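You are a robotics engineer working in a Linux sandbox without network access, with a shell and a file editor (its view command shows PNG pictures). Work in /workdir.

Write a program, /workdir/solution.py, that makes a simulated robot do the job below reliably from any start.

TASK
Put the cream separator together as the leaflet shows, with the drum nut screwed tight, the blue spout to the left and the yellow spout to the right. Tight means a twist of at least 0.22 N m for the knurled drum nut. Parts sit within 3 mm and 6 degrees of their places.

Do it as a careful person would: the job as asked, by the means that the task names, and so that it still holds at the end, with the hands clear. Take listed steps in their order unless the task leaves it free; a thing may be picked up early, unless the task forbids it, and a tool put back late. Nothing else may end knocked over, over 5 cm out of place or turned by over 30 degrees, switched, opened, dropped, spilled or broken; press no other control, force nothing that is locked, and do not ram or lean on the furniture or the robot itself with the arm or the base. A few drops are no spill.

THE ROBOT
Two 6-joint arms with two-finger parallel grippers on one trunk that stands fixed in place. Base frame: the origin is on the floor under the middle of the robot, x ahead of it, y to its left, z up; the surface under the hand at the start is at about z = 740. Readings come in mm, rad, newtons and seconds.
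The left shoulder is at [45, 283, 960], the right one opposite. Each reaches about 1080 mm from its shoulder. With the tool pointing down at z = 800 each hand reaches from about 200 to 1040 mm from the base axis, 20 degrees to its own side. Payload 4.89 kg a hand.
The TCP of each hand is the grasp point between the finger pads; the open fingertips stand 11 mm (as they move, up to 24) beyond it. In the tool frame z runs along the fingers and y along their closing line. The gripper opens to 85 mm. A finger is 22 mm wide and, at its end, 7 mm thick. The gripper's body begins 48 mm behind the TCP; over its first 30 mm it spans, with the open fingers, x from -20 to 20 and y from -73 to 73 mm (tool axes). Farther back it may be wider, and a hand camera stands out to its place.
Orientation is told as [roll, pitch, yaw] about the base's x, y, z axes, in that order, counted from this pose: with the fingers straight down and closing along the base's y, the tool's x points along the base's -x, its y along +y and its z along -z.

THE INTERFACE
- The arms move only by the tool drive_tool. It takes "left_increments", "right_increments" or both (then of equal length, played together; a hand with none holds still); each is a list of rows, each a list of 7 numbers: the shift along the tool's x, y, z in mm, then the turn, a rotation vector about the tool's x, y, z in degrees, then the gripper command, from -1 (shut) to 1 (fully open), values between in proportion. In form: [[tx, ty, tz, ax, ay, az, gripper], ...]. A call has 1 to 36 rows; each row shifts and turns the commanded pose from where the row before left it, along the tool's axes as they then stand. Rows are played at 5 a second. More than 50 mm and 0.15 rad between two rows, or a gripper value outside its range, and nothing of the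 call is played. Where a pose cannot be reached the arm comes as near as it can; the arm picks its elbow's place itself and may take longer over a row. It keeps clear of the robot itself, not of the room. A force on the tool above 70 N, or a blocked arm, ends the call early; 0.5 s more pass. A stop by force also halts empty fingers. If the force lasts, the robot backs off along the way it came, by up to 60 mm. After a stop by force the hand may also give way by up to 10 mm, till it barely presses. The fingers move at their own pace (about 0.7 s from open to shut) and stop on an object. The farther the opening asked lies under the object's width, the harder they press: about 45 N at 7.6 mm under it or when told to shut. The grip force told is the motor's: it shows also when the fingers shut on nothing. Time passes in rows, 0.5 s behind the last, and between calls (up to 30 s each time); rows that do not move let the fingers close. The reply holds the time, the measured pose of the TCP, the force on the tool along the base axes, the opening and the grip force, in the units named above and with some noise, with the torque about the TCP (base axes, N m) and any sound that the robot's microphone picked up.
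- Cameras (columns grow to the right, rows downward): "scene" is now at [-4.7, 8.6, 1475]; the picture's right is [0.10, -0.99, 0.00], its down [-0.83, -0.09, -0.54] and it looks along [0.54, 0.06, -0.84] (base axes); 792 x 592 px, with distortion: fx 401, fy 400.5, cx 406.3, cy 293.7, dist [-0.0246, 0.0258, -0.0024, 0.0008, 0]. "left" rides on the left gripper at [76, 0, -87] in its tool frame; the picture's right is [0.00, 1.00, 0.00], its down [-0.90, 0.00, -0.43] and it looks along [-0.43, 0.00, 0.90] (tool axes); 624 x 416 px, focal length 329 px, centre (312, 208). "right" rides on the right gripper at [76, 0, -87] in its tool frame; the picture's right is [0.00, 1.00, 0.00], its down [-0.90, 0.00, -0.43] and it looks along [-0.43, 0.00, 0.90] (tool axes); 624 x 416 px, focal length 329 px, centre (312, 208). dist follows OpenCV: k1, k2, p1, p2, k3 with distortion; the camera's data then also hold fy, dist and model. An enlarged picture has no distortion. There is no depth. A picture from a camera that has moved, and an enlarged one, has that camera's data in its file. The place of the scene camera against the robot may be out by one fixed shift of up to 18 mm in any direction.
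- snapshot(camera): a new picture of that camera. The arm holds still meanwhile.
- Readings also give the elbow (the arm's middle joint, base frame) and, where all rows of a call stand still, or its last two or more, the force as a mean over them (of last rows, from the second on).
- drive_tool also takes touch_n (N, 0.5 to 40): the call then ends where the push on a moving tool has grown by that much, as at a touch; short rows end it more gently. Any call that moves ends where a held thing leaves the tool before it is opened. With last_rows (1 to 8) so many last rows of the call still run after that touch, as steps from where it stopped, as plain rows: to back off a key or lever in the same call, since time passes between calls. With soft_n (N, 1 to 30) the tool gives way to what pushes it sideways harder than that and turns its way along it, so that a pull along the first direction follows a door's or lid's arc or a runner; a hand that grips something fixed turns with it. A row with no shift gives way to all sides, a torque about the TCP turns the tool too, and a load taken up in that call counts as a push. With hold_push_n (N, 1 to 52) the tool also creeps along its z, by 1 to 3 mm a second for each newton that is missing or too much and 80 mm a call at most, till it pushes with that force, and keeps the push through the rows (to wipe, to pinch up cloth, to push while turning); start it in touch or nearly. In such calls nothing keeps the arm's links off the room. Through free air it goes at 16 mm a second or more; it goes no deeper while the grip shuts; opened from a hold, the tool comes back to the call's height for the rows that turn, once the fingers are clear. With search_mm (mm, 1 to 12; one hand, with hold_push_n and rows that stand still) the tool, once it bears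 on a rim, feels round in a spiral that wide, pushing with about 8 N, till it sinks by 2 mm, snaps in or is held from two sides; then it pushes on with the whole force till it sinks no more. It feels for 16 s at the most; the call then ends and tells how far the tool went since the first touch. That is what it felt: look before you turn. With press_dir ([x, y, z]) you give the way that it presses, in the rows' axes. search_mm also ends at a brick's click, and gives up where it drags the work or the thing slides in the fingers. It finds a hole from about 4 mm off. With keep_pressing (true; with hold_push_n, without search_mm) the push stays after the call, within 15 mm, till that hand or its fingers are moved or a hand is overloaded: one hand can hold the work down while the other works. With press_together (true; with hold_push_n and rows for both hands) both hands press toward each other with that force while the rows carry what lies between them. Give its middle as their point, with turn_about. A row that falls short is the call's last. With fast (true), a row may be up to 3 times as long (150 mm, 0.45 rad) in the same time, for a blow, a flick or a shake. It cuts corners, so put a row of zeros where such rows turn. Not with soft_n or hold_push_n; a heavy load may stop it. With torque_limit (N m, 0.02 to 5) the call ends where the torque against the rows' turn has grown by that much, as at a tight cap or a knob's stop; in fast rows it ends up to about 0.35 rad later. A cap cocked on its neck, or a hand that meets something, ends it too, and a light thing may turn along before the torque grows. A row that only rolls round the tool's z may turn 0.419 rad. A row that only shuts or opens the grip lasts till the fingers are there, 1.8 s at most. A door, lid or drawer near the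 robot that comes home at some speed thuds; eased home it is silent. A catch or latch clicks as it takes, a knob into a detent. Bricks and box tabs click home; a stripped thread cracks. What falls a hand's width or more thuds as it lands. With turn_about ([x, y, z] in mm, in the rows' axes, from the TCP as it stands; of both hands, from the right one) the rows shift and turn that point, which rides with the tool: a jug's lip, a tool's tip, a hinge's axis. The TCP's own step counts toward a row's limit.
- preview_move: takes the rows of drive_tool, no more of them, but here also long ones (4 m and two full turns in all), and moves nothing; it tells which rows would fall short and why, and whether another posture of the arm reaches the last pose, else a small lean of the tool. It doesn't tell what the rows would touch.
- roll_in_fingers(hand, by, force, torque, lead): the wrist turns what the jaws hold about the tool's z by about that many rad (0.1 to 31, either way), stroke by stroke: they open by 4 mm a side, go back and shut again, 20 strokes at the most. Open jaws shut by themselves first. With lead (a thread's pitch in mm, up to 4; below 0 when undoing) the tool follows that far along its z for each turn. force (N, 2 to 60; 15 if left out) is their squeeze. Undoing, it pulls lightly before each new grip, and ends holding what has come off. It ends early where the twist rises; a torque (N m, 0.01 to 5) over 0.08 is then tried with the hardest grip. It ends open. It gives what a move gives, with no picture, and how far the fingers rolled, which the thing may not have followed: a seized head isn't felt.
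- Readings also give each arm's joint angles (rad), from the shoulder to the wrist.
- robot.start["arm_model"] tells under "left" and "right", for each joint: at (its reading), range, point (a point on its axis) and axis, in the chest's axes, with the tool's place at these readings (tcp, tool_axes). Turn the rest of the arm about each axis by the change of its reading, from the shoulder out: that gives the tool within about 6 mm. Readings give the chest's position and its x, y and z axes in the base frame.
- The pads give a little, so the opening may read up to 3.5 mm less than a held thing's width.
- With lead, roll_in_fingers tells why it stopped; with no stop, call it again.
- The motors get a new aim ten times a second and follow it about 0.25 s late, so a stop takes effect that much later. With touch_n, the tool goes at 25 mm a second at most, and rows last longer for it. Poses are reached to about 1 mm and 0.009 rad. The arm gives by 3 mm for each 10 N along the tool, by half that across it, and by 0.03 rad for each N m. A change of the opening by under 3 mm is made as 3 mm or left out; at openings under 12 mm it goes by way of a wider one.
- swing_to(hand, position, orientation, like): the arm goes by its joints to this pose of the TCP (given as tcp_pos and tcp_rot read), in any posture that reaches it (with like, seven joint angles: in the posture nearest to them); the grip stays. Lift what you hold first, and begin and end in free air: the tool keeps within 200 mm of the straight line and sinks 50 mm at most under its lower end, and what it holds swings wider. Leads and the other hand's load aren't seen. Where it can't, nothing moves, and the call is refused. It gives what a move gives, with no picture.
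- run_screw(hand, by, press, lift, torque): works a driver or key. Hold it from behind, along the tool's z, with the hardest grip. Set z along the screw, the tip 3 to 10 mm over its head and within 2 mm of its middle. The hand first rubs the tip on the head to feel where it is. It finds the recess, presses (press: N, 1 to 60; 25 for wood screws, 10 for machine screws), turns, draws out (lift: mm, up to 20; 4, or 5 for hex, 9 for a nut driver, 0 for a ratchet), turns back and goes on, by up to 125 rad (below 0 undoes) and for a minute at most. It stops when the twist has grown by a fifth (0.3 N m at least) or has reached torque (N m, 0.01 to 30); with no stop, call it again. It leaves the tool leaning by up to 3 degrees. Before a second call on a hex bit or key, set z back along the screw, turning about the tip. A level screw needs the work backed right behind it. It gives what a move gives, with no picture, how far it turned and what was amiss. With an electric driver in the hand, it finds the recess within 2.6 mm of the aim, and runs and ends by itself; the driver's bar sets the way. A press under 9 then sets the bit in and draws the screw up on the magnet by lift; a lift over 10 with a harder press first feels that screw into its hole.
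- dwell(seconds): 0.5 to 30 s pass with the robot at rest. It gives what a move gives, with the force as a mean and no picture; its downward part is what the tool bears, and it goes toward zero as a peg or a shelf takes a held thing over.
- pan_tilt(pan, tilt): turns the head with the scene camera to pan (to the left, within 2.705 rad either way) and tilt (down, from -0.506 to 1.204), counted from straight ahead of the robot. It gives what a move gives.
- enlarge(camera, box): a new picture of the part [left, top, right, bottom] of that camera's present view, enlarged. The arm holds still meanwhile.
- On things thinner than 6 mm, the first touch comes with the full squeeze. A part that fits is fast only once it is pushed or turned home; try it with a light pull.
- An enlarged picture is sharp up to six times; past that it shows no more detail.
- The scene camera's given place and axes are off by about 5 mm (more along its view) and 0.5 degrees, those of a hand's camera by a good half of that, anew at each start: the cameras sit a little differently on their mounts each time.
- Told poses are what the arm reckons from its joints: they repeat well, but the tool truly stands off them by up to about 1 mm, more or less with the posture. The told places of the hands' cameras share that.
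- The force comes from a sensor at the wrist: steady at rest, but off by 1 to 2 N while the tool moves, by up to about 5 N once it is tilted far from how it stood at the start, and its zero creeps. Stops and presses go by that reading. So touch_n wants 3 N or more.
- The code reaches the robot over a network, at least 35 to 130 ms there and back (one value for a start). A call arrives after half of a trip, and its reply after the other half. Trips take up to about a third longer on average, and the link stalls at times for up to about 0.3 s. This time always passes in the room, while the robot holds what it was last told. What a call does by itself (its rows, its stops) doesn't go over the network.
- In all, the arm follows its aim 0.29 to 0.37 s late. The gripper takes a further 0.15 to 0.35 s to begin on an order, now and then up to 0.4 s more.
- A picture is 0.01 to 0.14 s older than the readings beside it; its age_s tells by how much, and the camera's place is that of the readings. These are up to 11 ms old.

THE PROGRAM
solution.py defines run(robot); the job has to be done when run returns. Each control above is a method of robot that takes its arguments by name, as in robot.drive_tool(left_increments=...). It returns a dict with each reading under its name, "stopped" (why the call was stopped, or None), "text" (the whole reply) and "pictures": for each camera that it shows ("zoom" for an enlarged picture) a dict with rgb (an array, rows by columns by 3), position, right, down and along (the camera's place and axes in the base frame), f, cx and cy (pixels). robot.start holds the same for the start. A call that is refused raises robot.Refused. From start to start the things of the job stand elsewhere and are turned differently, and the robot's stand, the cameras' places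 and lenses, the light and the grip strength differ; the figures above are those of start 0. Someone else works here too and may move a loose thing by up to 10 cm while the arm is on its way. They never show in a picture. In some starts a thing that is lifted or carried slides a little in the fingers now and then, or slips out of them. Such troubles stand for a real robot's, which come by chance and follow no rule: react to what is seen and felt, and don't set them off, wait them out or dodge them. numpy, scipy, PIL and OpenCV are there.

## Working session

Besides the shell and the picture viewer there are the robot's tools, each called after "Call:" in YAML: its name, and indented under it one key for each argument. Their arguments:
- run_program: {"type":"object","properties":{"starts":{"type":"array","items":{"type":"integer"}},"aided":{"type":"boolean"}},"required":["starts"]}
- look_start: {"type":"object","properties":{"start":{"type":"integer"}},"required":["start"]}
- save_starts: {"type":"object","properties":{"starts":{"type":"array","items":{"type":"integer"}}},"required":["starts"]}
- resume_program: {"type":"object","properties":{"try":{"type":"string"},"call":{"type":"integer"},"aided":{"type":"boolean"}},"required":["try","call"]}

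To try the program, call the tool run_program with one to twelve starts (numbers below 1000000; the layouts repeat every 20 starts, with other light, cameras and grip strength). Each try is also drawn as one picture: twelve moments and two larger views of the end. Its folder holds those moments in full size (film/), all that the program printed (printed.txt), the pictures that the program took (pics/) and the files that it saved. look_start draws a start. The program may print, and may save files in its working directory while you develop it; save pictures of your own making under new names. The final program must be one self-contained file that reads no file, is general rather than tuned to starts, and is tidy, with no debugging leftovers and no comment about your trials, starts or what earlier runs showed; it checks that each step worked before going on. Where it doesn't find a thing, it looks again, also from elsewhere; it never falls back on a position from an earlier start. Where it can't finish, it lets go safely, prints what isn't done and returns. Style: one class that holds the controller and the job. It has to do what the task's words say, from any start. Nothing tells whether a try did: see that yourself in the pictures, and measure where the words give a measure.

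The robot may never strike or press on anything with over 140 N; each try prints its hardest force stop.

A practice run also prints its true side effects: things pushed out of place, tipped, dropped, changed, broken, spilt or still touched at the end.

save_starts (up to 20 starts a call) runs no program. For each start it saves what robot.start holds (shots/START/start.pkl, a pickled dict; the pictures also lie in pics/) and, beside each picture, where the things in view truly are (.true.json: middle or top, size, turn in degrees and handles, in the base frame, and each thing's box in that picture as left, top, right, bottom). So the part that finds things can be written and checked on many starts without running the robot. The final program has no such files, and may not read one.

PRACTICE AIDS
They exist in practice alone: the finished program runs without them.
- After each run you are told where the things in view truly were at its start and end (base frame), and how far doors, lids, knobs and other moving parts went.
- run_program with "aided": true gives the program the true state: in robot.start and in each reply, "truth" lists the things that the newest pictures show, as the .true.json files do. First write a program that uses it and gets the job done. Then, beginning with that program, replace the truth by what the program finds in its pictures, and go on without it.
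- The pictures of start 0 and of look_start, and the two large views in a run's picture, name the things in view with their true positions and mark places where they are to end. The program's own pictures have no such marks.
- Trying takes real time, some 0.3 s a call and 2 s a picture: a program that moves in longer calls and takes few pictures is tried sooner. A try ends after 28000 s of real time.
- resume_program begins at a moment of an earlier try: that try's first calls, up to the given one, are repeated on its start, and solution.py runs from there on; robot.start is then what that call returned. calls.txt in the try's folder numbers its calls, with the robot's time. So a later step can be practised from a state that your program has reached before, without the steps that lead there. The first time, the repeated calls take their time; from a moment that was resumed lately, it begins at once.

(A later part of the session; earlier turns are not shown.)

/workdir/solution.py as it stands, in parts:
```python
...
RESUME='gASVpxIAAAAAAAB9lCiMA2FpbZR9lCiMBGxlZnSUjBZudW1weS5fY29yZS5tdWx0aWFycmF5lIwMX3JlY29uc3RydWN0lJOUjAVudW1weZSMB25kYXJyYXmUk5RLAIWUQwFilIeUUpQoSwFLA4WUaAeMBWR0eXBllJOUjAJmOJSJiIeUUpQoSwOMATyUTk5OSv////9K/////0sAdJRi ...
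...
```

```bash
cd /workdir; cut -c1-260 runs/062_start1067/log.txt; sed -n 166,215p runs/062_start1067/calls.txt | tr '\n' ';'; echo; sed -n 166,222p runs/060_start1067/calls.txt | tr '\n' ';'
```

```text
[269s c145] ===== recover 
[295s c162]   locate  -> <stopper [303.1 157.9 745.8] h0.0 l0.0 m1.27>  v052_locate_stopper 
[295s c162]   verify [<stopper [302.9 157.  746. ] h0.0 l0.0 m0.88>] -> None  
[298s c164]   inspect [disc, 0.05] -> None  v053_inspect_disc NOTSEATED 
[302s c166]   inspect [disc, 70.05] -> None  v054_inspect_disc NOTSEATED 
[309s c168]   inspect [disc, -69.95] -> None  v055_inspect_disc NOTSEATED 
[323s c177]   recognise [disc, <views>, [599.  468.  758.9]] -> None  v058_examine_disc cpu21.4
[323s c177]   examine [disc, [599.  468.  758.9]] -> False  cpu21.9
[348s c181]    preview left hand would fall short: row 1, 2 (row 1: the arm would meet the robot's body; short by 4.0 mm and 0.122 rad; no clear posture reaches the last pose from here; it does with the tool turned by [-0.0
[348s c182]    preview left hand would fall short: row 1, 2 (row 1: the arm would meet the robot's body; short by 8.0 mm and 0.14 rad; no clear posture reaches the last pose from here; it does with the tool turned by [-0.08
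[348s c183]    preview left hand would fall short: row 1, 2 (row 1: the arm would meet the robot's body; short by 11.0 mm and 0.14 rad; another posture of the arm reaches the last pose)
[351s c185] examine RAISED RuntimeError('the left arm fell short')
[354s c186] end
166 267.9 s drive_tool;167 269.0 s drive_tool;168 270.0 s drive_tool;169 271.6 s drive_tool;170 271.7 s snapshot;171 271.9 s snapshot;172 274.3 s drive_tool;173 274.3 s snapshot;174 274.5 s snapshot;175 276.7 s drive_tool;176 276.8 s snapshot;177 277.0 s snapshot;178 279.3 s drive_tool;179 279.4 s snapshot;180 279.6 s snapshot;181 292.3 s drive_tool;182 292.3 s preview_move;183 295.1 s drive_tool;184 295.2 s enlarge;185 297.9 s drive_tool;186 297.9 s enlarge;187 302.4 s drive_tool;188 302.5 s enlarge;189 308.6 s drive_tool;190 308.7 s enlarge;191 310.5 s preview_move;192 314.3 s drive_tool;193 314.4 s enlarge;194 314.6 s preview_move;195 318.2 s drive_tool;196 318.2 s enlarge;197 318.5 s preview_move;198 323.1 s drive_tool;199 323.1 s enlarge;200 344.7 s preview_move;201 348.4 s drive_tool;202 348.4 s enlarge;203 348.6 s preview_move;204 348.7 s preview_move;205 348.7 s preview_move;206 348.8 s preview_move;207 351.2 s drive_tool;208 354.2 s drive_tool;
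166 267.9 s drive_tool;167 269.0 s drive_tool;168 270.6 s drive_tool;169 270.6 s snapshot;170 270.7 s snapshot;171 272.9 s drive_tool;172 272.9 s snapshot;173 273.0 s snapshot;174 275.1 s drive_tool;175 275.2 s snapshot;176 275.2 s snapshot;177 277.4 s drive_tool;178 277.4 s snapshot;179 277.5 s snapshot;180 290.1 s drive_tool;181 290.1 s preview_move;182 292.9 s drive_tool;183 293.0 s enlarge;184 295.5 s drive_tool;185 295.5 s enlarge;186 299.8 s drive_tool;187 299.9 s enlarge;188 305.7 s drive_tool;189 305.8 s enlarge;190 307.4 s preview_move;191 311.2 s drive_tool;192 311.2 s enlarge;193 311.3 s preview_move;194 314.9 s drive_tool;195 315.0 s enlarge;196 315.0 s preview_move;197 319.7 s drive_tool;198 319.7 s enlarge;199 335.5 s drive_tool;200 335.6 s preview_move;201 338.2 s drive_tool;202 338.2 s enlarge;203 338.3 s preview_move;204 341.9 s drive_tool;205 342.0 s enlarge;206 342.0 s preview_move;207 346.6 s drive_tool;208 346.7 s enlarge;209 362.3 s drive_tool;210 362.3 s preview_move;211 365.1 s drive_tool;212 365.2 s enlarge;213 365.2 s preview_move;214 368.9 s drive_tool;215 368.9 s enlarge;216 369.0 s preview_move;217 373.6 s drive_tool;218 373.6 s enlarge;219 386.2 s preview_move;220 390.7 s drive_tool;221 390.7 s enlarge;222 390.8 s preview_move;
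```

```bash
cd /workdir && cp final_059.py solution.py && python3 -m py_compile solution.py && md5sum solution.py runs/059_start1052/solution.py runs/060_start1071/solution.py && grep -c "Traced\|RESUME\|pickle" solution.py; cat runs/059_start*/printed.txt runs/060_start*/printed.txt | grep -c "left the tool"; grep -l "left the tool" runs/059_start*/printed.txt runs/060_start*/printed.txt | wc -l; grep -l "The separator is assembled" runs/059_start*/printed.txt runs/060_start*/printed.txt | wc -l
```

```text
0bd90da322c4703ab61529ed8dbdea11  solution.py
0bd90da322c4703ab61529ed8dbdea11  runs/059_start1052/solution.py
0bd90da322c4703ab61529ed8dbdea11  runs/060_start1071/solution.py
0
16
9
19
```

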